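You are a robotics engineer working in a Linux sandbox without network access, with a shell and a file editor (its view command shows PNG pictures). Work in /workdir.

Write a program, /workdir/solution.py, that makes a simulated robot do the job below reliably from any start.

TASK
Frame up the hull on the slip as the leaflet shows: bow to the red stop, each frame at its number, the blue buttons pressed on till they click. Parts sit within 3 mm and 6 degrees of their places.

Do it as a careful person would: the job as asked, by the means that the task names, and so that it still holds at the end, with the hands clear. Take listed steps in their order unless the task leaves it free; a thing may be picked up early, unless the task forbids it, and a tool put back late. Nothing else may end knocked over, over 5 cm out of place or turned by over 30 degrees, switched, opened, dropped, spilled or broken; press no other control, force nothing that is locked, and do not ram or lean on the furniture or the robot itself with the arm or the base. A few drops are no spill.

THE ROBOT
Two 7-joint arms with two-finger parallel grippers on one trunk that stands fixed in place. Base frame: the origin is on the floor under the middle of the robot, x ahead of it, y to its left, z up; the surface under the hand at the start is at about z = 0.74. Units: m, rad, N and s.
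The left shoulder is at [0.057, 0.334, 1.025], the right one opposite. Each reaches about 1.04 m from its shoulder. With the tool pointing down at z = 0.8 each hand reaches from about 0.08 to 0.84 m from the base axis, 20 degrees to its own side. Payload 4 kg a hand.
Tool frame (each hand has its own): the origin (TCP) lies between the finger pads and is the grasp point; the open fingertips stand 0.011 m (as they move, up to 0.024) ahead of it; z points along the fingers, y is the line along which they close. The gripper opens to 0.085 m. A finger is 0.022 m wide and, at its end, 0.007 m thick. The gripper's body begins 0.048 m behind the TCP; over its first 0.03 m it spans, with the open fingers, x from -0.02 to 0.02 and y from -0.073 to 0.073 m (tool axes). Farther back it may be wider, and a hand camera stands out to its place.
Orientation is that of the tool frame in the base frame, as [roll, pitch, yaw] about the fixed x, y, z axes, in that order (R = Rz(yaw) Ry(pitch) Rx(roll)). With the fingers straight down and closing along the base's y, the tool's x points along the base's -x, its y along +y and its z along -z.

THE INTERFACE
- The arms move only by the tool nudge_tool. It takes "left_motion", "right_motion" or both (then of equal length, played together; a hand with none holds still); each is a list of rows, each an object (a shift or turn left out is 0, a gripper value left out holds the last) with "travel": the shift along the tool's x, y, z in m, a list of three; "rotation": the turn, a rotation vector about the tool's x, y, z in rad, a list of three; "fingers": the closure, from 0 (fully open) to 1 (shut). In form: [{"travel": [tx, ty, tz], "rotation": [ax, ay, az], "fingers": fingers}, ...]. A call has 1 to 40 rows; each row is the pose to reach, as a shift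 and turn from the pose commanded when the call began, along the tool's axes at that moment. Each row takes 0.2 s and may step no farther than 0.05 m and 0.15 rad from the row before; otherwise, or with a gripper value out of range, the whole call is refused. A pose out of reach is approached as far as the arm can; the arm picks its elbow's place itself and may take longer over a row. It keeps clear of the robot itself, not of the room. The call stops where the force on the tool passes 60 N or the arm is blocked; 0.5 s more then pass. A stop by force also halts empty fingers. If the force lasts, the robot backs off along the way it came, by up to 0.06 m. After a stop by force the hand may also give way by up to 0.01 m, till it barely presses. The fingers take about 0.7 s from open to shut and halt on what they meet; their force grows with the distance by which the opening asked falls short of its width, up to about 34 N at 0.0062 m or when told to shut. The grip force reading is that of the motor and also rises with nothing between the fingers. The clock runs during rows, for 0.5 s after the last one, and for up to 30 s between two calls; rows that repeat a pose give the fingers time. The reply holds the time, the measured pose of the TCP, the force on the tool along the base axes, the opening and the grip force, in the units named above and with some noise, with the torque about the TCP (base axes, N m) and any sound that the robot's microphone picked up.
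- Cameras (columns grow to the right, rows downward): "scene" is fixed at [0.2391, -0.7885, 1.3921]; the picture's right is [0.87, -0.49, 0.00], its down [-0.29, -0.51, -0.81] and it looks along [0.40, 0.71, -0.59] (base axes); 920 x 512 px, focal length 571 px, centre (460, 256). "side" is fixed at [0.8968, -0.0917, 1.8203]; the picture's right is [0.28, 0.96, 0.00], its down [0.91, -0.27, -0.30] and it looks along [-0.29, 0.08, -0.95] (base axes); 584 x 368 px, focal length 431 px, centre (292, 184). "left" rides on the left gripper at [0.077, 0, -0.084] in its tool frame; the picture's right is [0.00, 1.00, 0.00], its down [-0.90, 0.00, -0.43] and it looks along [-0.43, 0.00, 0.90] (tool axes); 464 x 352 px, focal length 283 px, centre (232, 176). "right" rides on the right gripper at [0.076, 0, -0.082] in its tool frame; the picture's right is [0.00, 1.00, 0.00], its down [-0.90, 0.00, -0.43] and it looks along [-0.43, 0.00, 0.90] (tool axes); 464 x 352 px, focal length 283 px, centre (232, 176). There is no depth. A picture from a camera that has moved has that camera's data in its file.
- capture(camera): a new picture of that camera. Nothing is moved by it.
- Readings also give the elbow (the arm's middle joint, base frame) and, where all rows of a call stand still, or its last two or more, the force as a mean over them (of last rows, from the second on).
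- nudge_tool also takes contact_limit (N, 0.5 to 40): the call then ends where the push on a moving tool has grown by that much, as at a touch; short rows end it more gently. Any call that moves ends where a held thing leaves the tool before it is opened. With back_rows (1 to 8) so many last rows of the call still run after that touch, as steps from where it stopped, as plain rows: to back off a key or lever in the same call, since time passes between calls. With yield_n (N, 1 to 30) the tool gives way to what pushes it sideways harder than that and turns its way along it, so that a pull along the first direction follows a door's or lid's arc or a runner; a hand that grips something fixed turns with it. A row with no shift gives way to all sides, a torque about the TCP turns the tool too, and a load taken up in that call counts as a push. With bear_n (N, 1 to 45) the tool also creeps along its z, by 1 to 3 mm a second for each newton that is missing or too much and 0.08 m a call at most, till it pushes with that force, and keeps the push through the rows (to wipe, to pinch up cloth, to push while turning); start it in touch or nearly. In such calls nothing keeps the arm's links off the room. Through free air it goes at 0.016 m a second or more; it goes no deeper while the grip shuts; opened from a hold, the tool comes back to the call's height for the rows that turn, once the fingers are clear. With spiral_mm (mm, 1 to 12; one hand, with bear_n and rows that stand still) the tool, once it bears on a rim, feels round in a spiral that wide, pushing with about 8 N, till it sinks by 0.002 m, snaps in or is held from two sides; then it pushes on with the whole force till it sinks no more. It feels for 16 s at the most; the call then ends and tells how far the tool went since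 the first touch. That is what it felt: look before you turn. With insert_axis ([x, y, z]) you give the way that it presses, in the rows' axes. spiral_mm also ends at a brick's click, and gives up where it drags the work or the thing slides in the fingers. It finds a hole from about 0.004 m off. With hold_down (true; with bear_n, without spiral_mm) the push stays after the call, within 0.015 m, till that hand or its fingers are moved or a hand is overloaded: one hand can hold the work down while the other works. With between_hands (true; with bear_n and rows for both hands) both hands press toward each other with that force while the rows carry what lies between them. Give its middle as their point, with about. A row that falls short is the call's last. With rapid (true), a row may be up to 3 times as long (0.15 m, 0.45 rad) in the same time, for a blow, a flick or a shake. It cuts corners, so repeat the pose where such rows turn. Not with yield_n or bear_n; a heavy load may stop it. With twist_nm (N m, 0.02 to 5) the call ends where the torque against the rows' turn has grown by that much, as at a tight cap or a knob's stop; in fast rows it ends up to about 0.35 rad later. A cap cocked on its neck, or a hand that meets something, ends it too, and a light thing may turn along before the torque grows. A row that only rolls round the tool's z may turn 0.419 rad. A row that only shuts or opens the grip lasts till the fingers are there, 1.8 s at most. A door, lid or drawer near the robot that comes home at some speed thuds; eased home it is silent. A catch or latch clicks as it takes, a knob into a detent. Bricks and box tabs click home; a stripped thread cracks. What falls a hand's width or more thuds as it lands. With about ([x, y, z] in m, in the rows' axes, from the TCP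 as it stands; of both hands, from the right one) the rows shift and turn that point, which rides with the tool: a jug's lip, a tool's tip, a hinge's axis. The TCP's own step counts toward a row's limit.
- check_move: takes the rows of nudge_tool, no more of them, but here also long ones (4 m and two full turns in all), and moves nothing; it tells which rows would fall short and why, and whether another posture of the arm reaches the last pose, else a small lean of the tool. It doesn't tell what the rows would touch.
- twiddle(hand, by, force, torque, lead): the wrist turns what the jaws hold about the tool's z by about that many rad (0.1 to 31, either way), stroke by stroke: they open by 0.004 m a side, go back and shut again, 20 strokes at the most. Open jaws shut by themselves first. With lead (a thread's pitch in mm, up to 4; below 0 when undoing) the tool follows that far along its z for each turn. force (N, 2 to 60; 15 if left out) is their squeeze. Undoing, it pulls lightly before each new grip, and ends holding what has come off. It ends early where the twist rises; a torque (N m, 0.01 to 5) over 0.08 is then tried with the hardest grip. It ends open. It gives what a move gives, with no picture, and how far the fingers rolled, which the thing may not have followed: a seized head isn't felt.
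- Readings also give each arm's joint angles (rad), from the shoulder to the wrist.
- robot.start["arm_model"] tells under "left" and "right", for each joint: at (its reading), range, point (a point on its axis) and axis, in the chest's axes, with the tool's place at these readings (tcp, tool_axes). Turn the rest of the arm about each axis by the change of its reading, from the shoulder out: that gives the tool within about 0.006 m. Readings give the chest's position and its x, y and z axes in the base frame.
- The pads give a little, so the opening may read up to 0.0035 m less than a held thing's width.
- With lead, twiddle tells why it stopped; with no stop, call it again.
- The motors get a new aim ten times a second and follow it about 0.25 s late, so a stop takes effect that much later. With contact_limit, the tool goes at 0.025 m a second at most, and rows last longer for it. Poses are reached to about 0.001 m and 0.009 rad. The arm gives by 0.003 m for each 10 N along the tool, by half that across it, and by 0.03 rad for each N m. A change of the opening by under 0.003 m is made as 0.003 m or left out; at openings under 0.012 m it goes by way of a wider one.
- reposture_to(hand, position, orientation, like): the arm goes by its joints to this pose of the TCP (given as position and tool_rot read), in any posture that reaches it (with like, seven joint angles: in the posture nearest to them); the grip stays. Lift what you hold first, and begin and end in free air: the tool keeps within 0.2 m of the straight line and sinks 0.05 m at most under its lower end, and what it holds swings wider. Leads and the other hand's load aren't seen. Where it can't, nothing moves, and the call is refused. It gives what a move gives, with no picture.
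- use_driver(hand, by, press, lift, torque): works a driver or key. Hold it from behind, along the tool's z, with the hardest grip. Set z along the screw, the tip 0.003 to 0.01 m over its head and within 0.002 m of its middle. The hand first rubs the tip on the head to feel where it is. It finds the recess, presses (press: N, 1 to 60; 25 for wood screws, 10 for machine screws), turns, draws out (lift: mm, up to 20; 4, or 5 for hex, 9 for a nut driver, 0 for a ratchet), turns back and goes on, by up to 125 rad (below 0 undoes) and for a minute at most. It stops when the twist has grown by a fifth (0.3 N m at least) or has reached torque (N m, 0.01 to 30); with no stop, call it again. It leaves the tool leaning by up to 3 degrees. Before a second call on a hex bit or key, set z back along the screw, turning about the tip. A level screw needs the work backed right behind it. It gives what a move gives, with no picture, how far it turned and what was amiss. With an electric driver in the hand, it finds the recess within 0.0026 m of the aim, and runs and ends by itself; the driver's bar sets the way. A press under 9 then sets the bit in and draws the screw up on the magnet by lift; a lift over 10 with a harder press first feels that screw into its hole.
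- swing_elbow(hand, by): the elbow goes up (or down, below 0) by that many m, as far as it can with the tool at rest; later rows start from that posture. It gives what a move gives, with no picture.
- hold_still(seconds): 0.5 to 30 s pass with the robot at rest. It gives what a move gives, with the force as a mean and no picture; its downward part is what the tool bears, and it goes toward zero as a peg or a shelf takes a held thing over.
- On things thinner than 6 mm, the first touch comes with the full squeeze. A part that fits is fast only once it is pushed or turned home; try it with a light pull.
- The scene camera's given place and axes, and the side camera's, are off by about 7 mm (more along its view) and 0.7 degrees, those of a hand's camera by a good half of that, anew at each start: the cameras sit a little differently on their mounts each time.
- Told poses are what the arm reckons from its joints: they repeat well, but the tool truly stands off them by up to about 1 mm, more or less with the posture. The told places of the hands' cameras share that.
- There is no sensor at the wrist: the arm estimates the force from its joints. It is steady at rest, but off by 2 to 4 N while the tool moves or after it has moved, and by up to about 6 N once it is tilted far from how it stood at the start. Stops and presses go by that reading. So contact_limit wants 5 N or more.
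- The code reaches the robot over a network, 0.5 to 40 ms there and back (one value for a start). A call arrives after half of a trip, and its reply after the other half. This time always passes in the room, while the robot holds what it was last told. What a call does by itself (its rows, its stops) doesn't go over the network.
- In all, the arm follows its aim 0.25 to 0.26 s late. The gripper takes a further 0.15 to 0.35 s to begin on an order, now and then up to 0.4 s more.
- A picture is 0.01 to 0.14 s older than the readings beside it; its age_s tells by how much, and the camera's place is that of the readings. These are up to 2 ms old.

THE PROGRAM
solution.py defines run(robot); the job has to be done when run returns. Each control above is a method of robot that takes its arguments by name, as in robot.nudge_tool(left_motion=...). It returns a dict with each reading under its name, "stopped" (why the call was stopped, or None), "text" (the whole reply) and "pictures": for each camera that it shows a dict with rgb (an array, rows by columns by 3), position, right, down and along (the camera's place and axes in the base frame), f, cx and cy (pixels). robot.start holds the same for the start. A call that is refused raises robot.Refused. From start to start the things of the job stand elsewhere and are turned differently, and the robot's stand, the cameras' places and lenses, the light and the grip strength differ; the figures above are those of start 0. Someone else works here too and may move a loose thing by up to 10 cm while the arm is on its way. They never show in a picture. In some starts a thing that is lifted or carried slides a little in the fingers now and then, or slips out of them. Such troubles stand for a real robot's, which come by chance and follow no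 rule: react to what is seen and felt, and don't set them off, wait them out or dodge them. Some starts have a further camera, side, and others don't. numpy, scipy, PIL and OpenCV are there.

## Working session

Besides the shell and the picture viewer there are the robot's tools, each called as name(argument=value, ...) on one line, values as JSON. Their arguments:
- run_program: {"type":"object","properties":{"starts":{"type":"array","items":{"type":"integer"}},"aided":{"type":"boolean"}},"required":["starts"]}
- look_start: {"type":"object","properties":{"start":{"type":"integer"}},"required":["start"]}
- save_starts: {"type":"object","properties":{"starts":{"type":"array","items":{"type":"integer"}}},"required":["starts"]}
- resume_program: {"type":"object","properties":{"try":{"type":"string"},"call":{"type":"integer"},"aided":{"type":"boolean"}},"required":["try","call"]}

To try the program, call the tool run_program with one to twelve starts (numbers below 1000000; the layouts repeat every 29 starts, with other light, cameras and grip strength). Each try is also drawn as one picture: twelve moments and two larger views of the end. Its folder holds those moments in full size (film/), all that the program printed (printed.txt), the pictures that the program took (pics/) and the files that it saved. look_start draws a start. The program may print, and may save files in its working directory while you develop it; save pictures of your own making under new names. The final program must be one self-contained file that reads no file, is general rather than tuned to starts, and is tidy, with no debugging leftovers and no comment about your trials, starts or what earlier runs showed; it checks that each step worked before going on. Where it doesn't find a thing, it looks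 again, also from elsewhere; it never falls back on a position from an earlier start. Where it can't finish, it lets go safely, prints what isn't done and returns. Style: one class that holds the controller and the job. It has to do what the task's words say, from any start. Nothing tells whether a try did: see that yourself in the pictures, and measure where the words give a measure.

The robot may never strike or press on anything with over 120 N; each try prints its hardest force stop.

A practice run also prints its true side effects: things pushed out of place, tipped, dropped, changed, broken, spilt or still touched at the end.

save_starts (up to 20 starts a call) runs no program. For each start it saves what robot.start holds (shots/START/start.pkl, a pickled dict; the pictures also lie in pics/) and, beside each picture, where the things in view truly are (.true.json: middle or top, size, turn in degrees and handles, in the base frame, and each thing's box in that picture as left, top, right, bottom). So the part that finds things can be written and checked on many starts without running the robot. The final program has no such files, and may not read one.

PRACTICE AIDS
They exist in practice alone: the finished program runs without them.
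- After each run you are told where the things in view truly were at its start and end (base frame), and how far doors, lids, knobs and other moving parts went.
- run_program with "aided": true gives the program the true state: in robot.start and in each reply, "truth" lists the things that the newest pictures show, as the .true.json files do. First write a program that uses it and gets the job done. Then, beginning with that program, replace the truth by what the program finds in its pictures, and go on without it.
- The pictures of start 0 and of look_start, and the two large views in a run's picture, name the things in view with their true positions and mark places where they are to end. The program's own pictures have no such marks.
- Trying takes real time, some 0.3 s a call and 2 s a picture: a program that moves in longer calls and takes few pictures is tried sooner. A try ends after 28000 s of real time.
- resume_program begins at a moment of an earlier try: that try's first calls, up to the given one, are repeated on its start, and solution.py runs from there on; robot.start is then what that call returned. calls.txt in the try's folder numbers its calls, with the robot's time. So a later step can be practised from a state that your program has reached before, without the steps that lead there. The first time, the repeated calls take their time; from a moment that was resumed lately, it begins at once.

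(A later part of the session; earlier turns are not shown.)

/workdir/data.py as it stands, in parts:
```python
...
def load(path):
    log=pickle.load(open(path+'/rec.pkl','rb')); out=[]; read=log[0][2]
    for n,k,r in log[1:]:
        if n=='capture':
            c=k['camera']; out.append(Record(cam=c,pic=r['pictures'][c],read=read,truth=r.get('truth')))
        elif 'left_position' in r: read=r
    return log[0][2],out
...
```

View /workdir/tmp/a.png

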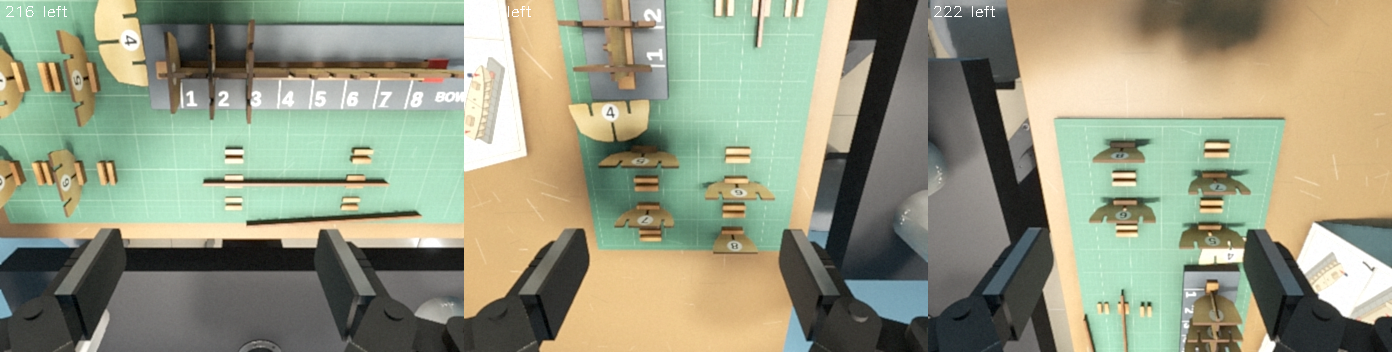

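```bash
cd /workdir && for r in 013_start22 014_start114 017_start67; do echo "## $r"; grep -E "^fit_in|stopped|split|inspect|hand over|NO WATCH|pressed" runs/$r/printed.txt | cut -c1-260; done; python - <<'EOF'
import pickle,numpy as np
log=pickle.load(open('runs/017_start180/rec.pkl','rb'))
for i in range(207,214):
    n,kw,r=log[i]; print(i,n,r.get('clock'),r.get('left_position'),r.get('left_finger_gap'),r.get('heard'),np.round(kw.get('position',0),3))
import glob
for f in sorted(glob.glob('runs/01[347]*/printed.txt')):
    for l in open(f):
        if 'observe' in l:
            v=np.array(l.split('part [')[1].split(']')[0].split(),float)
            if np.abs(v[:3]).max()>2.2 or (np.abs(v[3:]).max()>40 and 'button' not in l): print(f[5:18],l[:140].rstrip())
EOF
```

```text
## 013_start22
[548] pressed 5 1
[599] pressed 5 2
## 014_start114
[72] nudge_tool stopped in row 9 (left hand): the force on the tool changed by as much as was asked; the commanded pose now lies on the row's line, as far along as the tool got 
[82] nudge_tool stopped in row 9 (left hand): the force on the tool changed by as much as was asked; the commanded pose now lies on the row's line, as far along as the tool got 
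[196] nudge_tool stopped in row 30 (left hand): the force on the tool changed by as much as was asked; the commanded pose now lies on the row's line, as far along as the tool got 
[431] nudge_tool stopped in row 7 (left hand): the force on the tool changed by as much as was asked; the commanded pose now lies on the row's line, as far along as the tool got 
fit_in starboard stringer: the fingers met something beside it
fit_in starboard stringer: it is not where it was
[469] nudge_tool stopped in row 6 (left hand): the force on the tool changed by as much as was asked; the commanded pose now lies on the row's line, as far along as the tool got 
[594] pressed 5 1
[646] pressed 5 2
[670] inspect lean 0.3 slip:0.62 keel:0.60 frame 1:0.52 frame 2:0.49 frame 3:0.50 frame 4:0.56 frame 5:0.50 frame 6:0.48 frame 7:0.57 frame 8:0.56 port stringer:0.14 starboard stringer:0.16 aft deck:0.71 fore deck:0.73 aft button:0.55 fore button:0.44
## 017_start67
[62] nudge_tool stopped in row 6 (left hand): the held thing left the tool; the commanded pose is now the measured one 
fit_in keel: it slipped out of the fingers
[111] nudge_tool stopped in row 9 (left hand): the force on the tool changed by as much as was asked; the commanded pose now lies on the row's line, as far along as the tool got 
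[451] hand over 0.14 0.71
[493] nudge_tool stopped in row 4 (right hand): the held thing left the tool; the commanded pose is now the measured one 
fit_in aft deck: it slipped out of the fingers
[569] split 3
[626] pressed 5 1
[668] NO WATCH
[674] pressed 5 2
[694] inspect lean 0.2 slip:0.68 keel:0.68 frame 1:0.71 frame 2:0.54 frame 3:0.53 frame 4:0.55 frame 5:0.51 frame 6:0.42 frame 7:0.55 frame 8:0.46 port stringer:0.17 starboard stringer:0.00 aft deck:0.81 fore deck:0.78 aft button:0.64 fore button:0.67
207 nudge_tool 427.1 [0.4945, 0.3571, 0.8006] 0.0195 None 0
208 nudge_tool 428.4 [0.4946, 0.3569, 0.8007] 0.004 None 0
209 nudge_tool 430.1 [0.4947, 0.3576, 0.8211] 0.004 None 0
210 nudge_tool 431.8 [0.4945, 0.3582, 0.9369] 0.004 None 0
211 reposture_to 433.8 [0.5364, 0.164, 0.9389] 0.0 thud [0.505 0.002 0.937]
212 reposture_to 437.4 [0.36, 0.5605, 1.0177] 0.0 None [0.36  0.56  1.018]
213 reposture_to 441.8 [0.4338, 0.0649, 1.0177] 0.0 None [0.434 0.065 1.018]
013_start22/p [395] observe port stringer hull 0.63 part 0.69 0.72 slip [ 0.2 -0.2 -0.  -2.8] part [ -0.1  -0.9   0.2 -45.3   1.9  -0.6] keel [  0.1   0.4
013_start22/p [550] observe aft button hull 0.71 part 0.15 0.21 slip [ 0.2  0.3 -0.1  0.1] part [ -8.2  -0.3  -6.8  -3.9 712.5   1.3] keel [  0.2   0.4 -1
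014_start114/ [125] observe frame 1 hull 0.64 part 0.26 0.69 slip [ 0.7 -0.3  0.1  1. ] part [  1.2   0.3 -10.6   0.9   4.1  10.6] keel [  0.6  -0.6 -11.5
014_start114/ [541] observe fore deck hull 0.52 part 0.75 0.62 slip [-0.1  0.   0.7  1.4] part [ 0.   0.3 -2.6 11.7  0.4 -2.6] keel [ 0.3 -0.5 -1.9]
014_start151/ [550] observe aft button hull 0.67 part 0.73 0.64 slip [ 0.  -0.3  0.1 -2.3] part [ 1.9  0.  -2.3  5.6 -2.2  0.3] keel [-0.2  0.1 -5.1]
014_start38/p [73] observe keel hull 0.69 part 0.43 0.74 slip [-0.1 -0.3 -0.  -0.6] part [  1.9   0.6 -13.1   5.6  -2.4  -3.5] keel
014_start38/p [122] observe frame 1 hull 0.60 part 0.30 0.71 slip [ 0.4 -0.1  0.7 -1. ] part [  1.3   0.3  -0.5   5.1 -46.7  -4.6] keel [0.7 0.6 3.1]
014_start38/p [157] observe frame 2 hull 0.61 part 0.24 0.69 slip [-0.1  0.2 -0.1  0.8] part [  2.5   0.2  -2.2   4.3 -72.3  -3.7] keel [0.8 0.6 4.1]
014_start76/p [214] observe frame 4 hull 0.64 part 0.47 0.61 slip [-0.1 -0.4  0.7 -0. ] part [  1.4  -0.1  -1.4  -2.8 -44.   -0.4] keel [-0.2 -0.2  0.2]
014_start76/p [320] observe frame 7 hull 0.59 part 0.37 0.55 slip [-0.5 -0.7  0.5  1.6] part [  1.    0.2  -1.    5.1 -41.   -1.1] keel [-0.4 -0.2 -1.2]
014_start76/p [402] observe port stringer hull 0.60 part 0.68 0.71 slip [-0.3 -0.1  0.8  0.5] part [  0.2  -0.9   0.1 -41.   -0.2   0.7] keel [ -0.5  -0.2
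014_start76/p [465] observe aft deck hull 0.52 part 0.61 0.78 slip [ 0.3  0.2 -0.6 -3.9] part [-0.1  0.2 -6.4 13.9  1.7 -0.4] keel [-0.1 -0.2  2.4]
017_start67/p [151] observe frame 1 hull 0.67 part 0.39 0.74 slip [ 0.1 -0.1  0.1 -0.1] part [  2.8  -0.1  -1.9  -1.2 -75.5  -0.7] keel [0.4 0.6 5.6]
017_start67/p [463] observe starboard stringer hull 0.64 part 0.63 0.69 slip [ 0.3  0.7 -0.5  5.1] part [ 3.1 -0.2 -0.1 -4.2 -1.6  0.6] keel [1.1 0.5 8.8]
017_start67/p [675] observe fore button hull 0.70 part 0.64 slip [ 0.   1.   0.3 -0.2] part [-0.4 -0.  -3.6  0.6 13.4 -0. ] keel [ 1.   0.5 28.3]
017_start67/p [680] observe fore button hull 0.72 part 0.84 slip [ 0.2  0.  -0.4 -2.5] part [-0.3 -0.1  8.8  1.6 -2.1  0. ] keel [ 1.   0.5 13.5]
```

```bash
cd /workdir && wc -l src/*.py && cat build.sh && cat src/a_head.py src/b_shapes.py
```

```text
   77 src/a_head.py
  262 src/b_shapes.py
  215 src/c_fit.py
  166 src/d_find.py
   67 src/e_kin.py
   82 src/f_plan.py
  913 src/g_robot.py
 1782 total
#!/bin/bash
cd /workdir
if [ "$1" = final ]; then cat src/[a-y]_*.py | grep -v '# DEV' > solution.py; else cat src/[a-y]_*.py dev_tail.py > solution.py; fi
python -c "import ast;ast.parse(open('solution.py').read())" && wc -l solution.py
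"""Frames up a model hull on its slip: keel, eight frames, two stringers, two decks, two buttons.

Every part is known by its shape. The shapes are fitted to the edges in the hand cameras'
pictures before a part is taken, while it is held and after it is let go.

Lengths are in metres, but outlines are written in millimetres. A pose is a 4 x 4 matrix.
The hull's axes: x to the bow, z up, the origin on the slip's board at station 5.
"""
import itertools
from functools import lru_cache
from types import SimpleNamespace as Record

import cv2
import numpy as np
from scipy.ndimage import gaussian_filter1d
from scipy.spatial.transform import Rotation

MM = 0.001
DEG = np.pi / 180
X, Y, Z = np.eye(3)
HANDS = ("left", "right")


# ---------------------------------------------------------------- poses

def pose(at=(0, 0, 0), turn=(0, 0, 0)):
    """The pose with this origin and this rotation vector."""
    result = np.eye(4)
    result[:3, :3] = cv2.Rodrigues(np.array(turn, float))[0]
    result[:3, 3] = at
    return result


def pose_from_axes(at, x, y, z):
    left, _, right = np.linalg.svd(np.column_stack([x, y, z]))
    result = pose(at)
    result[:3, :3] = left @ right
    return result


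def inverse(T):
    result = np.eye(4)
    result[:3, :3] = T[:3, :3].T
    result[:3, 3] = -T[:3, :3].T @ T[:3, 3]
    return result


def apply(T, points):
    return np.asarray(points) @ T[:3, :3].T + T[:3, 3]


def turn_of(T):
    return Rotation.from_matrix(T[:3, :3]).as_rotvec()


def turned(by, about):
    """The pose that turns things by this rotation vector about that point."""
    return pose(about, by) @ pose(-np.asarray(about))


def offset(start, end):
    """Shift and rotation vector from one pose to another, in the first one's axes."""
    step = inverse(start) @ end
    return np.r_[step[:3, 3], turn_of(step)]


def raised(T, height):
    return pose(height * Z) @ T


def heading(vector):
    return np.arctan2(vector[1], vector[0])


def unit(vectors):
    return vectors / (np.linalg.norm(vectors, axis=-1, keepdims=True) + 1e-12)


# ---------------------------------------------------------------- shapes

STATIONS = [-152 + 38 * k for k in range(8)]
PEGS = [-133, -19, 19, 133]
FRAME_WIDTHS = [72, 84, 92, 100, 96, 88, 78, 62]
STOP = np.array([133, 0, 8]) * MM
NOTCH = 24
KEEL_TOP = 62
FRAME_HEIGHT = 50
STRINGER_HEIGHT = 16
PLY = 4
BOARD = 20
MAT_THICKNESS = 8
MAT_HALF = np.array([150, 430])
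HATCH_TOP = 19
BUTTON_RADIUS = 8.3
BUTTON_HEIGHT = 15
WOOD, BLUE, RED, ANY = range(4)
COLOURS = {"ply": WOOD, "oak": WOOD, "blue": BLUE, "red": RED}
SHADES = {"white": 1, "black": -1}
PLANES = {"xy": np.eye(4), "xz": pose(turn=90 * DEG * X), "yz": pose(turn=np.ones(3) * 120 * DEG / 3 ** 0.5)}


def prism(outline, low, high, plane="xy", stuff=None, round_=False):
    """An outline drawn out from low to high. One of no height is a print; one of no stuff shows no edges."""
    outline = np.array(outline, float) * MM
    after = np.roll(outline, -1, axis=0)
    if np.sum(outline[:, 0] * after[:, 1] - outline[:, 1] * after[:, 0]) < 0:
        outline = outline[::-1]
    corners = np.array([[*corner, level * MM] for level in (low, high) for corner in outline])
    return Record(outline=outline, low=low * MM, high=high * MM, axes=PLANES[plane], stuff=stuff,
                  round=round_, corners=apply(PLANES[plane], corners))


def rectangle(x0, x1, y0, y1):
    return [(x0, y0), (x1, y0), (x1, y1), (x0, y1)]


def circle(x, y, radius, corners=20):
    angles = np.linspace(0, 2 * np.pi, corners, endpoint=False)
    return np.c_[x + radius * np.cos(angles), y + radius * np.sin(angles)]


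def mirrored(half, axis):
    """A whole outline from its half; the coordinate with that index changes sign."""
    other = np.array(half, float)[::-1]
    other[:, axis] *= -1
    return np.vstack([half, other])


def slot(at, mouth, bottom, width, flare=1.5):
    """A slot with a flared mouth, for an outline that runs toward greater x."""
    neck = mouth + np.sign(bottom - mouth) * 3
    half = [(-width / 2 - flare, mouth), (-width / 2, neck), (-width / 2, bottom)]
    return list(mirrored(half, 0) + (at, 0))


def prism_edges(solid, spacing):
    """For each edge: points on it, its tangent, the normals of its two faces, and whether it shows only as a rim."""
    start = np.c_[solid.outline, np.zeros(len(solid.outline))]
    along = np.roll(start, -1, axis=0) - start
    outward = unit(np.cross(along, Z))
    edges = []
    for i in range(len(start)):
        if solid.high == solid.low:
            edges.append((start[i] + solid.high * Z, along[i], (np.sign(solid.high + 1e-9) * Z, outward[i]), False))
            continue
        edges += [(start[i] + solid.low * Z, along[i], (-Z, outward[i]), False),
                  (start[i] + solid.high * Z, along[i], (Z, outward[i]), False),
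                  (start[i] + solid.low * Z, (solid.high - solid.low) * Z, (outward[i - 1], outward[i]),
                   outward[i - 1] @ outward[i] > 0.8)]
    turn = solid.axes[:3, :3].T
    for begin, span, normals, rim_only in edges:
        count = max(1, int(np.linalg.norm(span) / spacing))
        if np.linalg.norm(span) > 1.9 * MM or solid.round:
            points = begin + np.outer((np.arange(count) + 0.5) / count, span)
            yield points @ turn, unit(span) @ turn, np.array(normals) @ turn, rim_only


def make_shape(solids, prints=(), spacing=2.5 * MM, twins=()):
    """A body of prisms with prints on it, and points along all that shows as an edge.
    Twins are the turns about its middle that leave it as it was."""
    edges = [(*edge, solid.stuff, COLOURS.get(solid.stuff, ANY), SHADES[solid.stuff] if solid.high == solid.low else 0)
             for solid in (*solids, *prints) if solid.stuff for edge in prism_edges(solid, spacing)]
    counts = [len(edge[0]) for edge in edges]
    corners = np.vstack([solid.corners for solid in solids])
    wire = np.vstack([corners, *(edge[0] for solid in solids for edge in prism_edges(solid, 4 * MM))])
    shape = Record(solids=solids, corners=corners, wire=wire, middle=(corners.min(0) + corners.max(0)) / 2,
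                   points=np.vstack([edge[0] for edge in edges]), edge=np.repeat(np.arange(len(edges)), counts))
    shape.radius = np.linalg.norm(corners - shape.middle, axis=1).max()
    shape.emphasis = np.ones(len(shape.points))
    shape.twins = [turned(turn, shape.middle) for turn in (0 * Z, *twins)]
    shape.tangents, shape.normals, shape.rim_only, shape.stuff, shape.colour, shape.shade = (
        np.repeat(np.array([edge[column] for edge in edges]), counts, axis=0) for column in range(1, 7))
    return shape


def slip_shape():
    board = prism(rectangle(-190, 190, -44.8, 44.8), -BOARD + 4, 0, stuff="navy")
    rails = [prism(rectangle(-163, 121, side * 3.3, side * 9.5), 0, 10, stuff="oak") for side in (-1, 1)]
    ends = [prism(rectangle(-176.4, -163, -9, 9), 0, 10, stuff="oak"),
            prism(rectangle(121, 144.5, -12, 12), 0, 8.2, stuff="red")]
    lines = [prism(rectangle(x - 1, x + 1, -43.5, -11), 0, 0, stuff="white") for x in STATIONS]
    shape = make_shape([board, *rails, *ends], lines, spacing=4 * MM)
    shape.emphasis[(np.abs(shape.tangents[:, 1]) > 0.5) & (shape.shade == 0) | (shape.colour == RED)] = 2.5
    return shape


def keel_shape():
    marks = {x: slot(x, KEEL_TOP, KEEL_TOP - 25, 4.6) for x in STATIONS}
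    marks.update({x: list(mirrored([(-3, KEEL_TOP), (-3, 71), (-1.4, 75)], 0) + (x, 0)) for x in PEGS})
    top = [corner for x in sorted(marks) for corner in marks[x]]
    outline = [(-162, 0), (-162, KEEL_TOP), *top, (178, KEEL_TOP), (153, 27.5), (120, 10.5), (120, 0)]
    return make_shape([prism(outline, -PLY / 2, PLY / 2, "xz", "ply")])


def frame_shape(number):
    half = FRAME_WIDTHS[number - 1] / 2
    notch = slot(NOTCH, FRAME_HEIGHT, FRAME_HEIGHT - STRINGER_HEIGHT, 5.2) if 1 < number < 8 else []
    bilge = {6: 16, 7: 20, 8: 24}.get(number, 14)
    side = [(half, FRAME_HEIGHT), (half, 44), (0.86 * half, bilge), (0.555 * half, 4 + (bilge - 14) * 0.6), (0.24 * half, 0)]
    outline = mirrored([*notch, *side, *slot(0, 0, 25, 4.7)[:2:-1]], 0)
    labels = [prism(circle(0, 38, 11), level, level, "xz", "white", True) for level in (-PLY / 2, PLY / 2)]
    shape = make_shape([prism(outline, -PLY / 2, PLY / 2, "xz", "ply")], labels, twins=[np.pi * Z])
    shape.emphasis[(np.abs(shape.points[:, 0]) > 0.8 * half * MM) & (np.abs(shape.tangents[:, 0]) < 0.5)] = 3
    return shape


def stringer_shape():
    bar = prism(rectangle(-128, 128, 0, STRINGER_HEIGHT), -PLY / 2, PLY / 2, "xz", "oak")
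    return make_shape([bar], twins=np.pi * np.eye(3))


def deck_shape(half_outline, hatch, holes):
    """A deck, about the middle of its hatch."""
    plate = prism(mirrored(half_outline, 1), 0, PLY, stuff="ply")
    block = prism(rectangle(-hatch / 2, hatch / 2, -14, 14), PLY, HATCH_TOP, stuff="oak")
    return make_shape([plate, block], [prism(circle(x, 0, 3.3, 12), PLY, PLY, stuff="black", round_=True) for x in holes])


def button_shape():
    body = prism(circle(0, 0, BUTTON_RADIUS, 24), 0, BUTTON_HEIGHT, stuff="blue", round_=True)
    return make_shape([body], twins=[angle * DEG * Z for angle in range(30, 360, 30)])


PAD = mirrored([(11, -37.5), (11, -6), (10.2, -3), (8, -0.8), (5, 0)], 0)


def fingertip(gap):
    """How far the fingertips stand ahead of the TCP: they swing forward as they close."""
    return (np.sqrt(57.15 ** 2 - (gap / MM / 2 - 4.9) ** 2) - 33.0) * MM


@lru_cache(maxsize=64)
def gripper_shape(gap):
    """Pads, fingers, links and body, in the tool's axes. Its plain edges are the pads' sharp ones."""
    inner, tip = gap / MM / 2, fingertip(gap) / MM
    pad = PAD + (0, tip)
    elbow = np.array([(62, -66), (67, -79), (68, -90)])
    elbow = [np.interp(inner, (2, 25, 42.5), column) for column in elbow.T]
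    solids = []
    for side in (-1, 1):
        def layer(outline, start, end, stuff=None):
            return prism(outline, *sorted((side * (inner + start), side * (inner + end))), "xz", stuff)
        links = [(inner + 1, tip - 39), (inner + 13, tip - 39), (inner + 28, tip - 45), elbow, (6, -90)]
        solids += [layer(pad, 0, 1.6, "black"), layer(pad, 1.6, 7, "grey"),
                   layer(rectangle(-7.5, 7.5, tip - 40, tip - 6), 7, 13),
                   prism(np.array(links) * (side, 1), -14, 14, "yz")]
    shape = make_shape([*solids, prism(rectangle(-40, 40, -150, -48), -20, 20, "yz")])
    x, y, z = shape.points.T / MM
    shape.plain = np.where(shape.stuff == "grey", x > 10.5, (np.abs(y) < inner + 0.1) & (x < 5) & (z > tip - 37))
    return shape


def wrist_shape():
    """The hand's camera, the wrist and the housing on it, in the tool's axes."""
    return make_shape([prism(rectangle(20, 104, -24, 24), -115, -68, stuff="grey"),
                       prism(circle(0, 0, 50, 8), -360, -110), prism(rectangle(0, 95, -50, 50), -220, -160)])


WRIST = wrist_shape()
BACKDROP = make_shape([prism([(5, 0), (160, 280), (200, 0)], -240, 240, "xz", "white")], spacing=0.1)
MAT = make_shape([prism(rectangle(*np.outer(MAT_HALF, (-1, 1)).flat), -MAT_THICKNESS, 0, stuff="green")], spacing=6 * MM)
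SLIP = slip_shape()
KEEL = keel_shape()
FRAMES = [frame_shape(number) for number in range(1, 9)]
STRINGER = stringer_shape()
AFT_DECK = deck_shape([(-80.5, 36), (-33, 43), (5, 47), (43, 51), (80.5, 49)], 40, (-52, 62))
FORE_DECK = deck_shape([(-83.5, 49), (-46, 45), (-8, 40), (30, 32), (66, 18.5), (91.5, 3)], 26, (-65, 49))
BUTTON = button_shape()


def inside(outline, points):
    start, end = outline, np.roll(outline, -1, axis=0)
    x, y = points[:, :1], points[:, 1:2]
    slope = (end[:, 0] - start[:, 0]) / (end[:, 1] - start[:, 1] + 1e-15)
    crossed = ((start[:, 1] > y) != (end[:, 1] > y)) & (x < start[:, 0] + (y - start[:, 1]) * slope)
    return crossed.sum(1) % 2 == 1


def blocked(shape, T, starts, ends):
    """Which of the straight ways from starts to ends pass through the shape at that pose."""
    hit = np.zeros(len(starts), bool)
    ways = np.broadcast_to(ends - starts, starts.shape)
    to_middle = apply(T, shape.middle) - starts
    nearest = np.clip((to_middle * ways).sum(1) / ((ways ** 2).sum(1) + 1e-15), 0, 1)
    close = np.flatnonzero(np.linalg.norm(to_middle - nearest[:, None] * ways, axis=1) < shape.radius)
    for solid in shape.solids if len(close) else ():
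        local = inverse(T @ solid.axes)
        begin, way = apply(local, starts[close]), ways[close] @ local[:3, :3].T
        way[np.abs(way) < 1e-12] = 1e-12
        low, high = np.r_[solid.outline.min(0), solid.low], np.r_[solid.outline.max(0), solid.high]
        bounds = np.array([(low - begin) / way, (high - begin) / way])
        enter, leave = np.maximum(bounds.min(0).max(1), 0), np.minimum(bounds.max(0).min(1), 1)
        within = enter < leave
        if not within.any():
            continue
        a = (begin + enter[:, None] * way)[within, :2]
        span = ((leave - enter)[:, None] * way)[within, None, :2]
        side = np.roll(solid.outline, -1, axis=0) - solid.outline
        gap = solid.outline - a[:, None]
        area = span[..., 0] * side[:, 1] - span[..., 1] * side[:, 0] + 1e-18
        s = (gap[..., 0] * side[:, 1] - gap[..., 1] * side[:, 0]) / area
        t = (gap[..., 0] * span[..., 1] - gap[..., 1] * span[..., 0]) / area
        crosses = ((s > 0) & (s < 1) & (t > 0) & (t < 1)).any(1)
        hit[close[within]] |= crosses | inside(solid.outline, a + span[:, 0] / 2)
    return hit



def reaches_into(shape, points, margin):
    """Whether any of the points, in the shape's axes, lies in it or within the margin of it."""
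    points = points[(np.abs(points - shape.middle) < shape.corners.max(0) - shape.middle + margin).all(1)]
    for solid in shape.solids if len(points) else ():
        local = points @ solid.axes[:3, :3]
        low, high = np.r_[solid.outline.min(0), solid.low], np.r_[solid.outline.max(0), solid.high]
        flat = local[((local > low - margin) & (local < high + margin)).all(1), :2]
        if len(flat):
            sides, off = np.roll(solid.outline, -1, axis=0) - solid.outline, flat[:, None] - solid.outline
            along = np.clip((off * sides).sum(2) / ((sides ** 2).sum(1) + 1e-15), 0, 1)
            if inside(solid.outline, flat).any() or np.linalg.norm(off - along[..., None] * sides, axis=2).min() < margin:
                return True
    return False


def clash(bodies, others, margin):
    """Whether any of the bodies comes within the margin of any of the others; each is a shape and its pose."""
    for (a, at_a), (b, at_b) in itertools.product(bodies, others):
        if np.linalg.norm(apply(at_a, a.middle) - apply(at_b, b.middle)) < a.radius + b.radius + margin:
            step = inverse(at_b) @ at_a
            if reaches_into(b, apply(step, a.wire), margin) or reaches_into(a, apply(inverse(step), b.wire), margin):
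                return True
    return False


def lowest(bodies):
    return min(apply(T, shape.corners)[:, 2].min() for shape, T in bodies)


def hand_bodies(tool, gap):
    return [(gripper_shape(round(gap * 5, 3) / 5), tool), (WRIST, tool)]
```

```bash
cd /workdir && cat src/c_fit.py src/d_find.py
```

```text
# ---------------------------------------------------------------- fitting shapes to pictures

def loosen(node, shift, turn):
    """Makes a node's pose T an unknown, with how far it may be off along (mm) and about (degrees) its own axes."""
    node.expected = node.T.copy()
    node.spread = np.r_[np.broadcast_to(shift, 3) * MM, np.broadcast_to(turn, 3) * DEG]
    return node


def back(link):
    """A link of a chain, taken the other way."""
    return inverse(link) if isinstance(link, np.ndarray) else Record(reverse=link)


def link_pose(link):
    if isinstance(link, np.ndarray):
        return link
    return inverse(link.reverse.T) if hasattr(link, "reverse") else link.T


def chain_pose(chain):
    result = np.eye(4)
    for link in chain:
        result = result @ link_pose(link)
    return result


def sighting(view, shape, chain, covers=(), keep=None):
    """A shape in a picture. The chain's links lead from the camera to the shape; covers are
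    pairs of a shape and its chain that may hide it; keep picks among its edge points."""
    return Record(view=view, shape=shape, chain=chain, covers=covers, keep=keep, support=0.0, evidence=0.0)


def project(view, points):
    return view.centre + view.f * points[..., :2] / np.maximum(points[..., 2:], 0.01)


def sample(image, pixels):
    flat = np.asarray(pixels, np.float32).reshape(-1, 2)
    block = np.resize(flat, (len(flat) // 256 + 1, 256, 2))
    values = cv2.remap(image, block, None, cv2.INTER_LINEAR, borderMode=cv2.BORDER_REPLICATE)
    return values.reshape(-1, *image.shape[2:])[:len(flat)].reshape(pixels.shape[:-1] + image.shape[2:])


def visible_edges(seen):
    """The indices of the edge points that the camera sees."""
    shape, view, T = seen.shape, seen.view, chain_pose(seen.chain)
    points = apply(T, shape.points)
    normals = shape.normals @ T[:3, :3].T
    facing = np.einsum("ij,ikj->ik", -unit(points), normals) > 0
    pixels = project(view, points)
    printed = shape.shade != 0
    good = np.where(printed, facing[:, 0], np.where(shape.rim_only, facing[:, 0] != facing[:, 1], facing.any(1)))
    good &= (points[:, 2] > 0.03) & (pixels > 3).all(1) & (pixels < view.size - 4).all(1)
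    good &= np.linalg.norm(np.cross(unit(points), shape.tangents @ T[:3, :3].T), axis=1) > 0.2
    if seen.keep is not None:
        good &= seen.keep
    index = np.flatnonzero(good)
    lifted = points + 0.3 * MM * np.where(printed[:, None], normals[:, 0], normals.sum(1))
    for cover, chain in ((shape, seen.chain), *seen.covers):
        index = index[~blocked(cover, chain_pose(chain), lifted[index], np.zeros(3))]
    return index


def edge_geometry(seen, index, unknowns):
    """Pixels and normals of edge points, and how far they go along the normals with each unknown."""
    T = chain_pose(seen.chain)
    points, tangents = apply(T, seen.shape.points[index]), seen.shape.tangents[index] @ T[:3, :3].T
    depth = points[:, 2:]
    along = unit(tangents[:, :2] - points[:, :2] * tangents[:, 2:] / depth)
    across = np.c_[along[:, 1], -along[:, 0]]
    pull = seen.view.f / depth * np.c_[across, -(across * points[:, :2]).sum(1) / depth[:, 0]]
    jacobian = np.zeros((len(index), 6 * len(unknowns)))
    before = np.eye(4)
    for link in seen.chain:
        after = before @ link_pose(link)
        node, frame, sign = (link.reverse, before, -1) if hasattr(link, "reverse") else (link, after, 1)
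        for k, candidate in enumerate(unknowns):
            if candidate is node:
                local = pull @ frame[:3, :3]
                jacobian[:, 6 * k:6 * k + 6] += sign * np.c_[local, np.cross(apply(inverse(frame), points), local)]
        before = after
    return project(seen.view, points), across, pull, jacobian


STEP = 0.5


def edge_profiles(seen, unknowns, reach):
    """Across each visible edge point: how much each place within reach (pixels) looks like that edge."""
    index = visible_edges(seen)
    if len(index) == 0:
        return None
    shape, view = seen.shape, seen.view
    pixels, across, pull, jacobian = edge_geometry(seen, index, unknowns)
    steps = np.arange(-reach - 2, reach + 2 + STEP / 2, STEP)
    line = pixels[:, None] + steps[:, None] * across[:, None]
    along = across[:, None, ::-1] * (1, -1)
    colours = sum(sample(view.colour, line + k * along) for k in (-1, 0, 1)) / 3
    change = gaussian_filter1d(colours, 1.3, axis=1, order=1) / STEP
    slope = np.linalg.norm(change, axis=2)
    strength = slope / (slope + view.contrast)
    peak = (slope > np.roll(slope, 1, 1)) & (slope >= np.roll(slope, -1, 1))
    curve = np.roll(slope, 1, 1) + np.roll(slope, -1, 1) - 2 * slope
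    places = steps + STEP * np.clip((np.roll(slope, 1, 1) - np.roll(slope, -1, 1)) / (2 * curve - 1e-9), -0.5, 0.5)
    peak[:, :3] = peak[:, -3:] = False
    normals = shape.normals[index] @ chain_pose(seen.chain)[:3, :3].T
    shade = shape.shade[index, None]
    inward = -np.sign((pull * np.where(shade, normals[:, 1], normals.sum(1))).sum(1))[:, None]
    within = np.maximum(*(sample(view.stuff, line + depth * (inward * across)[:, None]) for depth in (1.3, 2.7)))
    within = within[np.arange(len(index)), :, shape.colour[index]]
    match = np.where(peak & (shade * inward * change[..., 0] >= 0), strength * (0.1 + 0.9 * within), 0)
    crowd = np.bincount(shape.edge[index])[shape.edge[index]]
    weight = shape.emphasis[index] / (1 + crowd / 12) * (1 - 0.9 * sample(view.claimed, pixels))
    return Record(seen=seen, index=index, jacobian=jacobian, places=places, match=match, weight=weight,
                  filled=within[:, len(steps) // 2])


def prior_terms(unknowns):
    spread = np.concatenate([node.spread for node in unknowns])
    return np.concatenate([offset(node.expected, node.T) for node in unknowns]), spread


def nudge_unknowns(unknowns, step):
    for k, node in enumerate(unknowns):
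        node.T = node.T @ pose(step[6 * k:6 * k + 3], step[6 * k + 3:6 * k + 6])


def stacked_profiles(sightings, unknowns, reach):
    found = [p for p in (edge_profiles(seen, unknowns, reach) for seen in sightings) if p]
    if not found:
        return None
    return Record(each=found, **{name: np.concatenate([getattr(p, name) for p in found])
                                 for name in ("jacobian", "places", "match", "filled", "weight")})


def search(sightings, unknowns, reach):
    """Moves the unknowns, within their spread, to where most edges find a match."""
    edges = stacked_profiles(sightings, unknowns, reach)
    if edges is None:
        return
    random = np.random.default_rng(0)
    rows = random.permutation(len(edges.weight))[:500]
    jacobian, match, weight = edges.jacobian[rows], edges.match[rows], edges.weight[rows]
    off, spread = prior_terms(unknowns)
    steps = -off + 1.3 * spread * random.normal(size=(3000, len(spread)))
    steps[0] = 0
    for blur in np.geomspace(max(reach / 5, 1.0), 0.7, 5):
        soft = np.zeros_like(match)
        for k in range(-int(2.5 * blur / STEP), int(2.5 * blur / STEP) + 1):
            soft = np.maximum(soft, np.roll(match, k, 1) * np.exp(-0.5 * (k * STEP / blur) ** 2))
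        soft[:, [0, -1]] = 0
        columns = np.clip(np.rint(steps @ jacobian.T / STEP).astype(int) + match.shape[1] // 2, 0, match.shape[1] - 1)
        score = soft[np.arange(len(rows)), columns] @ weight / weight.sum()
        score -= 0.002 * (((off + steps) / spread) ** 2).sum(1)
        best = steps[np.argsort(-score)[:40]]
        scatter = np.linalg.inv(jacobian.T @ jacobian / len(rows) / (0.6 * blur) ** 2 + np.diag(9 / spread ** 2))
        steps = np.vstack([best, np.repeat(best, 40, 0) + random.normal(size=(1600, len(spread))) @ np.linalg.cholesky(scatter).T])
    nudge_unknowns(unknowns, best[0])


def refine(sightings, unknowns, widths=(1.5, 1.0, 0.7, 0.6)):
    """Robust least squares on the nearest matches. Returns the share of edges that agree among those
    that fix the first unknown's place in its weakest direction: a mere line leaves one direction open."""
    for width in widths:
        edges = stacked_profiles(sightings, unknowns, 4)
        if edges is None:
            return 0.0
        off, spread = prior_terms(unknowns)
        step, rows = np.zeros(len(spread)), np.arange(len(edges.weight))
        for _ in range(4):
            miss = edges.places - (edges.jacobian @ step)[:, None]
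            closeness = edges.match * np.exp(-0.5 * (miss / width) ** 2)
            nearest = closeness.argmax(1)
            weight = edges.weight * closeness[rows, nearest] / 0.3 ** 2
            information = edges.jacobian.T @ (weight[:, None] * edges.jacobian) + np.diag(spread ** -2.0)
            step = np.linalg.solve(information, edges.jacobian.T @ (weight * edges.places[rows, nearest]) - off / spread ** 2)
        nudge_unknowns(unknowns, step)
    agree = (edges.match * np.exp(-0.5 * miss ** 2)).max(1) - 0.5 * (1 - edges.filled)
    first = 0
    for one in edges.each:
        part = slice(first, first + len(one.index))
        one.agree, one.miss, first = agree[part], miss[rows, nearest][part], part.stop
        one.seen.support, one.seen.evidence = one.agree @ one.weight, one.weight.sum()
    global LAST; LAST = edges.each  # DEV
    shifts = edges.jacobian[:, :3]
    whole, agreed = (shifts.T @ (weight[:, None] * shifts) for weight in (edges.weight, edges.weight * agree))
    return np.linalg.eigvals(np.linalg.solve(whole + 1e-4 * np.trace(whole) * np.eye(3), agreed)).real.min()


def support(sightings):
    """The share of these sightings' edges that agreed at the last fit; too few edges count for less."""
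    return sum(seen.support for seen in sightings) / max(sum(seen.evidence for seen in sightings), 12)


def ramp(values, low, high):
    return np.clip((values - low) / (high - low), 0, 1)


def make_view(picture):
    """A picture, with how much each pixel looks like wood, blue or red plastic, and the green mat."""
    rgb = np.asarray(picture["rgb"], np.float32)
    logs = np.log(cv2.GaussianBlur(rgb, (0, 0), 0.5) + 8)
    red, blue = logs[..., 0] - logs[..., 1], logs[..., 2] - logs[..., 1]
    dark = 0.8 * ramp(-logs[..., 1], -np.log(72), -np.log(52))
    wood = ramp(red - blue + 0.1 * ramp(rgb[..., 0], 235, 255), 0.08, 0.22) * ramp(red, -0.25, -0.1)
    plastic = ramp(blue - red, 0.18, 0.32) * ramp(blue, 0.05, 0.15)
    stuff = [np.maximum(wood, dark * ramp(red, -0.22, -0.08)), np.maximum(plastic, dark * ramp(blue - red, -0.55, -0.3)),
             ramp(red + blue, 0.1, 0.3), np.ones_like(red)]
    return Record(rgb=rgb, colour=cv2.cvtColor(rgb, cv2.COLOR_RGB2YCrCb) * np.float32([1, 1.5, 1.5]), blue=plastic,
                  stuff=np.dstack(stuff), mat=ramp(-red, 0.1, 0.2) * ramp(-blue, 0.03, 0.1), contrast=5.0,
                  claimed=np.zeros_like(red), hidden=np.zeros(red.shape, np.uint8),
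                  f=picture["f"], size=np.array(rgb.shape[1::-1]), centre=np.array([picture["cx"], picture["cy"]]) - 0.5,
                  told=pose_from_axes(picture["position"], picture["right"], picture["down"], picture["along"]))

# ---------------------------------------------------------------- finding shapes in pictures

CELL = 2 * MM
SECTORS = 16


def edge_pixels(view):
    """The picture's edge pixels, with their normals and strengths."""
    smooth = cv2.GaussianBlur(view.colour, (0, 0), 0.7)
    dx, dy = (cv2.Sobel(smooth, cv2.CV_32F, *order) for order in ((1, 0), (0, 1)))
    rows, columns = np.nonzero(cv2.Canny(dx.astype(np.int16), dy.astype(np.int16), 16, 32, L2gradient=True))
    xx, xy, yy = (cv2.GaussianBlur((a * b).sum(2), (0, 0), 1.0)[rows, columns] for a, b in ((dx, dx), (dx, dy), (dy, dy)))
    angle = np.arctan2(2 * xy, xx - yy) / 2
    slope = np.sqrt((dx ** 2 + dy ** 2).sum(2))[rows, columns] / 8
    return np.c_[columns, rows].astype(float), np.c_[np.cos(angle), np.sin(angle)], slope / (slope + view.contrast)


def on_level(view, pixels, level):
    """Where the rays of these pixels meet the level plane at that height."""
    camera = inverse(chain_pose(view.chain))
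    rays = np.c_[(pixels - view.centre) / view.f, np.ones(len(pixels))] @ camera[:3, :3].T
    return camera[:2, 3] + rays[:, :2] * (level - camera[2, 3]) / np.minimum(rays[:, 2:], -1e-6)


def claim(view, known):
    """Marks the edges of known things in the view, so that they count little for anything else."""
    view.claimed = np.zeros_like(view.claimed)
    for seen in known:
        pixels, across, _, _ = edge_geometry(seen, visible_edges(seen), [])
        along = across[:, ::-1] * (3, -3)
        strokes = np.rint(np.stack([pixels - along, pixels + along], 1)).astype(np.int32)
        cv2.polylines(view.claimed, strokes, False, 1, 2)


def unexplained(view):
    """The edge pixels that are neither on the hand nor claimed, both ways round."""
    pixels, normals, strength = edge_pixels(view)
    free = (view.claimed + view.hidden)[pixels[:, 1].astype(int), pixels[:, 0].astype(int)] == 0
    return np.tile(pixels[free], (2, 1)), np.vstack([normals[free], -normals[free]]), np.tile(strength[free], 2)


def edge_maps(views, edges, colour, level, corner, size):
    """Over a grid at that level, for each outward direction: the views' mean evidence of a rim of that colour."""
    total, count = np.zeros((SECTORS, *size), np.float32), np.zeros(size, np.float32)
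    cells = np.stack([*np.indices(size), np.zeros(size)], -1) * CELL + (*corner, level)
    for view, (pixels, normals, strength) in zip(views, edges):
        inner, outer = (sample(view.stuff, pixels + side * normals)[:, colour] for side in (-1.5, 1.5))
        value = strength * inner * (1 - 0.35 * outer * (colour != ANY))
        place = on_level(view, pixels, level)
        along = on_level(view, pixels + normals[:, ::-1] * (1, -1), level) - place
        sector = (heading(along.T) - np.pi / 2) * SECTORS / (2 * np.pi)
        cell = np.rint((place - corner) / CELL).astype(int)
        good = (value > 0.1) & (cell >= 0).all(1) & (cell < size).all(1)
        maps = np.zeros_like(total)
        for nearest in (np.floor(sector[good]), np.ceil(sector[good])):
            np.maximum.at(maps, (nearest.astype(int) % SECTORS, *cell[good].T), value[good])
        total += [np.maximum(layer, 0.75 * cv2.dilate(layer, None)) for layer in maps]
        seen_at = project(view, apply(chain_pose(view.chain), cells)).astype(np.float32)
        count += cv2.remap(1 - view.hidden, seen_at, None, cv2.INTER_NEAREST)
    return (250 * total / np.maximum(count, np.maximum(total.max(0), 1))).astype(np.uint16)


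def rim_points(shape, rest):
    """Points on the level edges of a shape resting so: place, outward heading and colour."""
    points, normals = apply(rest, shape.points), shape.normals @ rest[:3, :3].T
    level = np.abs(shape.tangents @ rest[2, :3]) < 0.1
    outward = normals.sum(1)
    upper = (outward[:, 2] > 0.3) & ~blocked(shape, rest, points + 0.3 * MM * outward, Z)
    lower = points[:, 2] < points[:, 2].min() + 0.5 * MM
    good = level & (shape.shade == 0) & (upper | lower & (points[:, 2].max() > points[:, 2].min() + 10 * MM))
    heights = np.round(points[:, 2] / MM)
    good &= [np.sum(good & (heights == height)) > 0.12 * good.sum() for height in heights]
    index = np.flatnonzero(good)
    index = index[np.linspace(0, len(index) - 1, min(len(index), 64)).astype(int)]
    return points[index, :2], heights[index] * MM, heading(outward[index].T), shape.colour[index]


def propose(views, edges, shape, rest, low, high, count):
    """The likeliest poses of a shape that rests so, shifted and turned about the vertical, with its origin in a box."""
    places, heights, headings, colours = rim_points(shape, rest)
    reach, length = np.linalg.norm(places, axis=1).max(), np.ptp(places[:, 0])
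    margin = int(reach / CELL) + 2
    size = np.ceil((high - low) / CELL).astype(int)
    maps = {key: edge_maps(views, edges, *key, low - margin * CELL, size + 2 * margin) for key in set(zip(colours, heights))}
    best, best_yaw = np.zeros(size, np.uint16), np.zeros(size)
    half_turn = any(np.allclose((rest @ twin @ inverse(rest))[2, :3], Z) for twin in shape.twins[1:])
    for yaw in np.arange(0, np.pi if half_turn else 2 * np.pi, min(1.5 * CELL / reach, 0.15)):
        cells = np.rint(places @ pose(turn=yaw * Z)[:2, :2].T / CELL).astype(int) + margin
        sectors = np.rint((headings + yaw) * SECTORS / (2 * np.pi)).astype(int) % SECTORS
        score = np.zeros(size, np.uint16)
        for (i, j), sector, key in zip(cells, sectors, zip(colours, heights)):
            score += maps[key][sector, i:i + size[0], j:j + size[1]]
        along = np.rint(0.7 * length * np.array([np.cos(yaw), np.sin(yaw)]) / CELL).astype(int)
        score -= np.minimum(score, np.maximum(np.roll(score, along, (0, 1)), np.roll(score, -along, (0, 1))) // 3)
        best_yaw[score > best] = yaw
        np.maximum(best, score, out=best)
    found = []
    while len(found) < count and best.max() > 0.15 * 250 * len(places):
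        cell = np.array(np.unravel_index(best.argmax(), size))
        found.append(pose((*(low + cell * CELL), 0), best_yaw[tuple(cell)] * Z) @ rest)
        spot = cv2.boxPoints((cell[::-1].tolist(), (10, max(reach / CELL, 10)), -best_yaw[tuple(cell)] / DEG))
        cv2.fillConvexPoly(best, np.rint(spot).astype(np.int32), 0)
    return found


def hand_mask(view, covers):
    """1 where the camera's own hand hides the scene."""
    mask = np.zeros(view.size[::-1], np.uint8)
    for shape, chain in covers:
        for solid in shape.solids[:-1]:
            corners = apply(chain_pose(chain), solid.corners)
            pixels = project(view, corners[corners[:, 2] > 0.015])
            cv2.fillConvexPoly(mask, cv2.convexHull(np.rint(pixels).astype(np.int32)), 1)
    return cv2.dilate(mask, None, iterations=2)


def blobs(view, colour, level, width):
    """The places of the blobs in a view's map of a colour that are about that wide at that level."""
    mask = ((colour > 0.5) & (view.hidden == 0)).astype(np.uint8)
    _, _, stats, middles = cv2.connectedComponentsWithStats(cv2.morphologyEx(mask, cv2.MORPH_OPEN, np.ones((3, 3))))
    places = np.c_[on_level(view, middles[1:], level), np.full(len(middles) - 1, level)]
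    widths = np.sqrt(stats[1:, cv2.CC_STAT_AREA]) * apply(chain_pose(view.chain), places)[:, 2] / view.f
    return places[(widths > 0.55 * width) & (widths < 1.6 * width)]


def blue_spots(view, level):
    return blobs(view, view.blue, level, 2 * BUTTON_RADIUS * MM)


def darkness_of_end(view, T, height):
    """How squarely the view faces that end of a button, and how much darker its middle is than its rim."""
    face = chain_pose(view.chain) @ T @ pose(height * Z)
    facing = -np.sign(height - BUTTON.middle[2]) * face[:3, 2] @ unit(face[:3, 3])
    ring = np.c_[circle(0, 0, MM), np.zeros(20)]
    ring = ring[ring @ T[2, :3] > -0.3 * MM]
    middle, rim = (np.median(sample(view.rgb, project(view, apply(face, radius * ring)))[:, 2]) for radius in (2, 6))
    return facing, 1 - (middle + 5) / (rim + 5)


GRID_STEP = 4 * MM
GRID = np.stack(np.meshgrid(np.arange(0.1, 1.0, GRID_STEP), np.arange(-0.9, 0.9, GRID_STEP), 0, indexing="ij"), -1)[:, :, 0]


def green_map(views, level):
    """Over the grid at that level: where some view shows the bare mat."""
    green = np.zeros(GRID.shape[:2], np.float32)
    for view in views:
        pixels = project(view, apply(chain_pose(view.chain), GRID + level * Z)).astype(np.float32)
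        green = np.maximum(green, cv2.remap(view.mat * (1 - view.hidden), pixels, None, cv2.INTER_LINEAR))
    return (green > 0.6).astype(np.uint8)


def at_grid(values, points):
    cells = np.clip(np.rint((points - GRID[0, 0]) / GRID_STEP).astype(int)[:, :2], 0, np.array(values.shape) - 1)
    return values[cells[:, 0], cells[:, 1]]


def middle_of_mat(views, level):
    """The middle of the largest green patch, or None."""
    green = cv2.morphologyEx(green_map(views, level), cv2.MORPH_OPEN, np.ones((4, 4)))
    labels = cv2.connectedComponents(cv2.dilate(green, None, iterations=6))[1] * green
    if np.count_nonzero(labels) < 3000:
        return None
    inner = GRID[labels == np.bincount(labels[labels > 0]).argmax()]
    return np.percentile(inner, (0.5, 99.5), axis=0).mean(0) + level * Z
```

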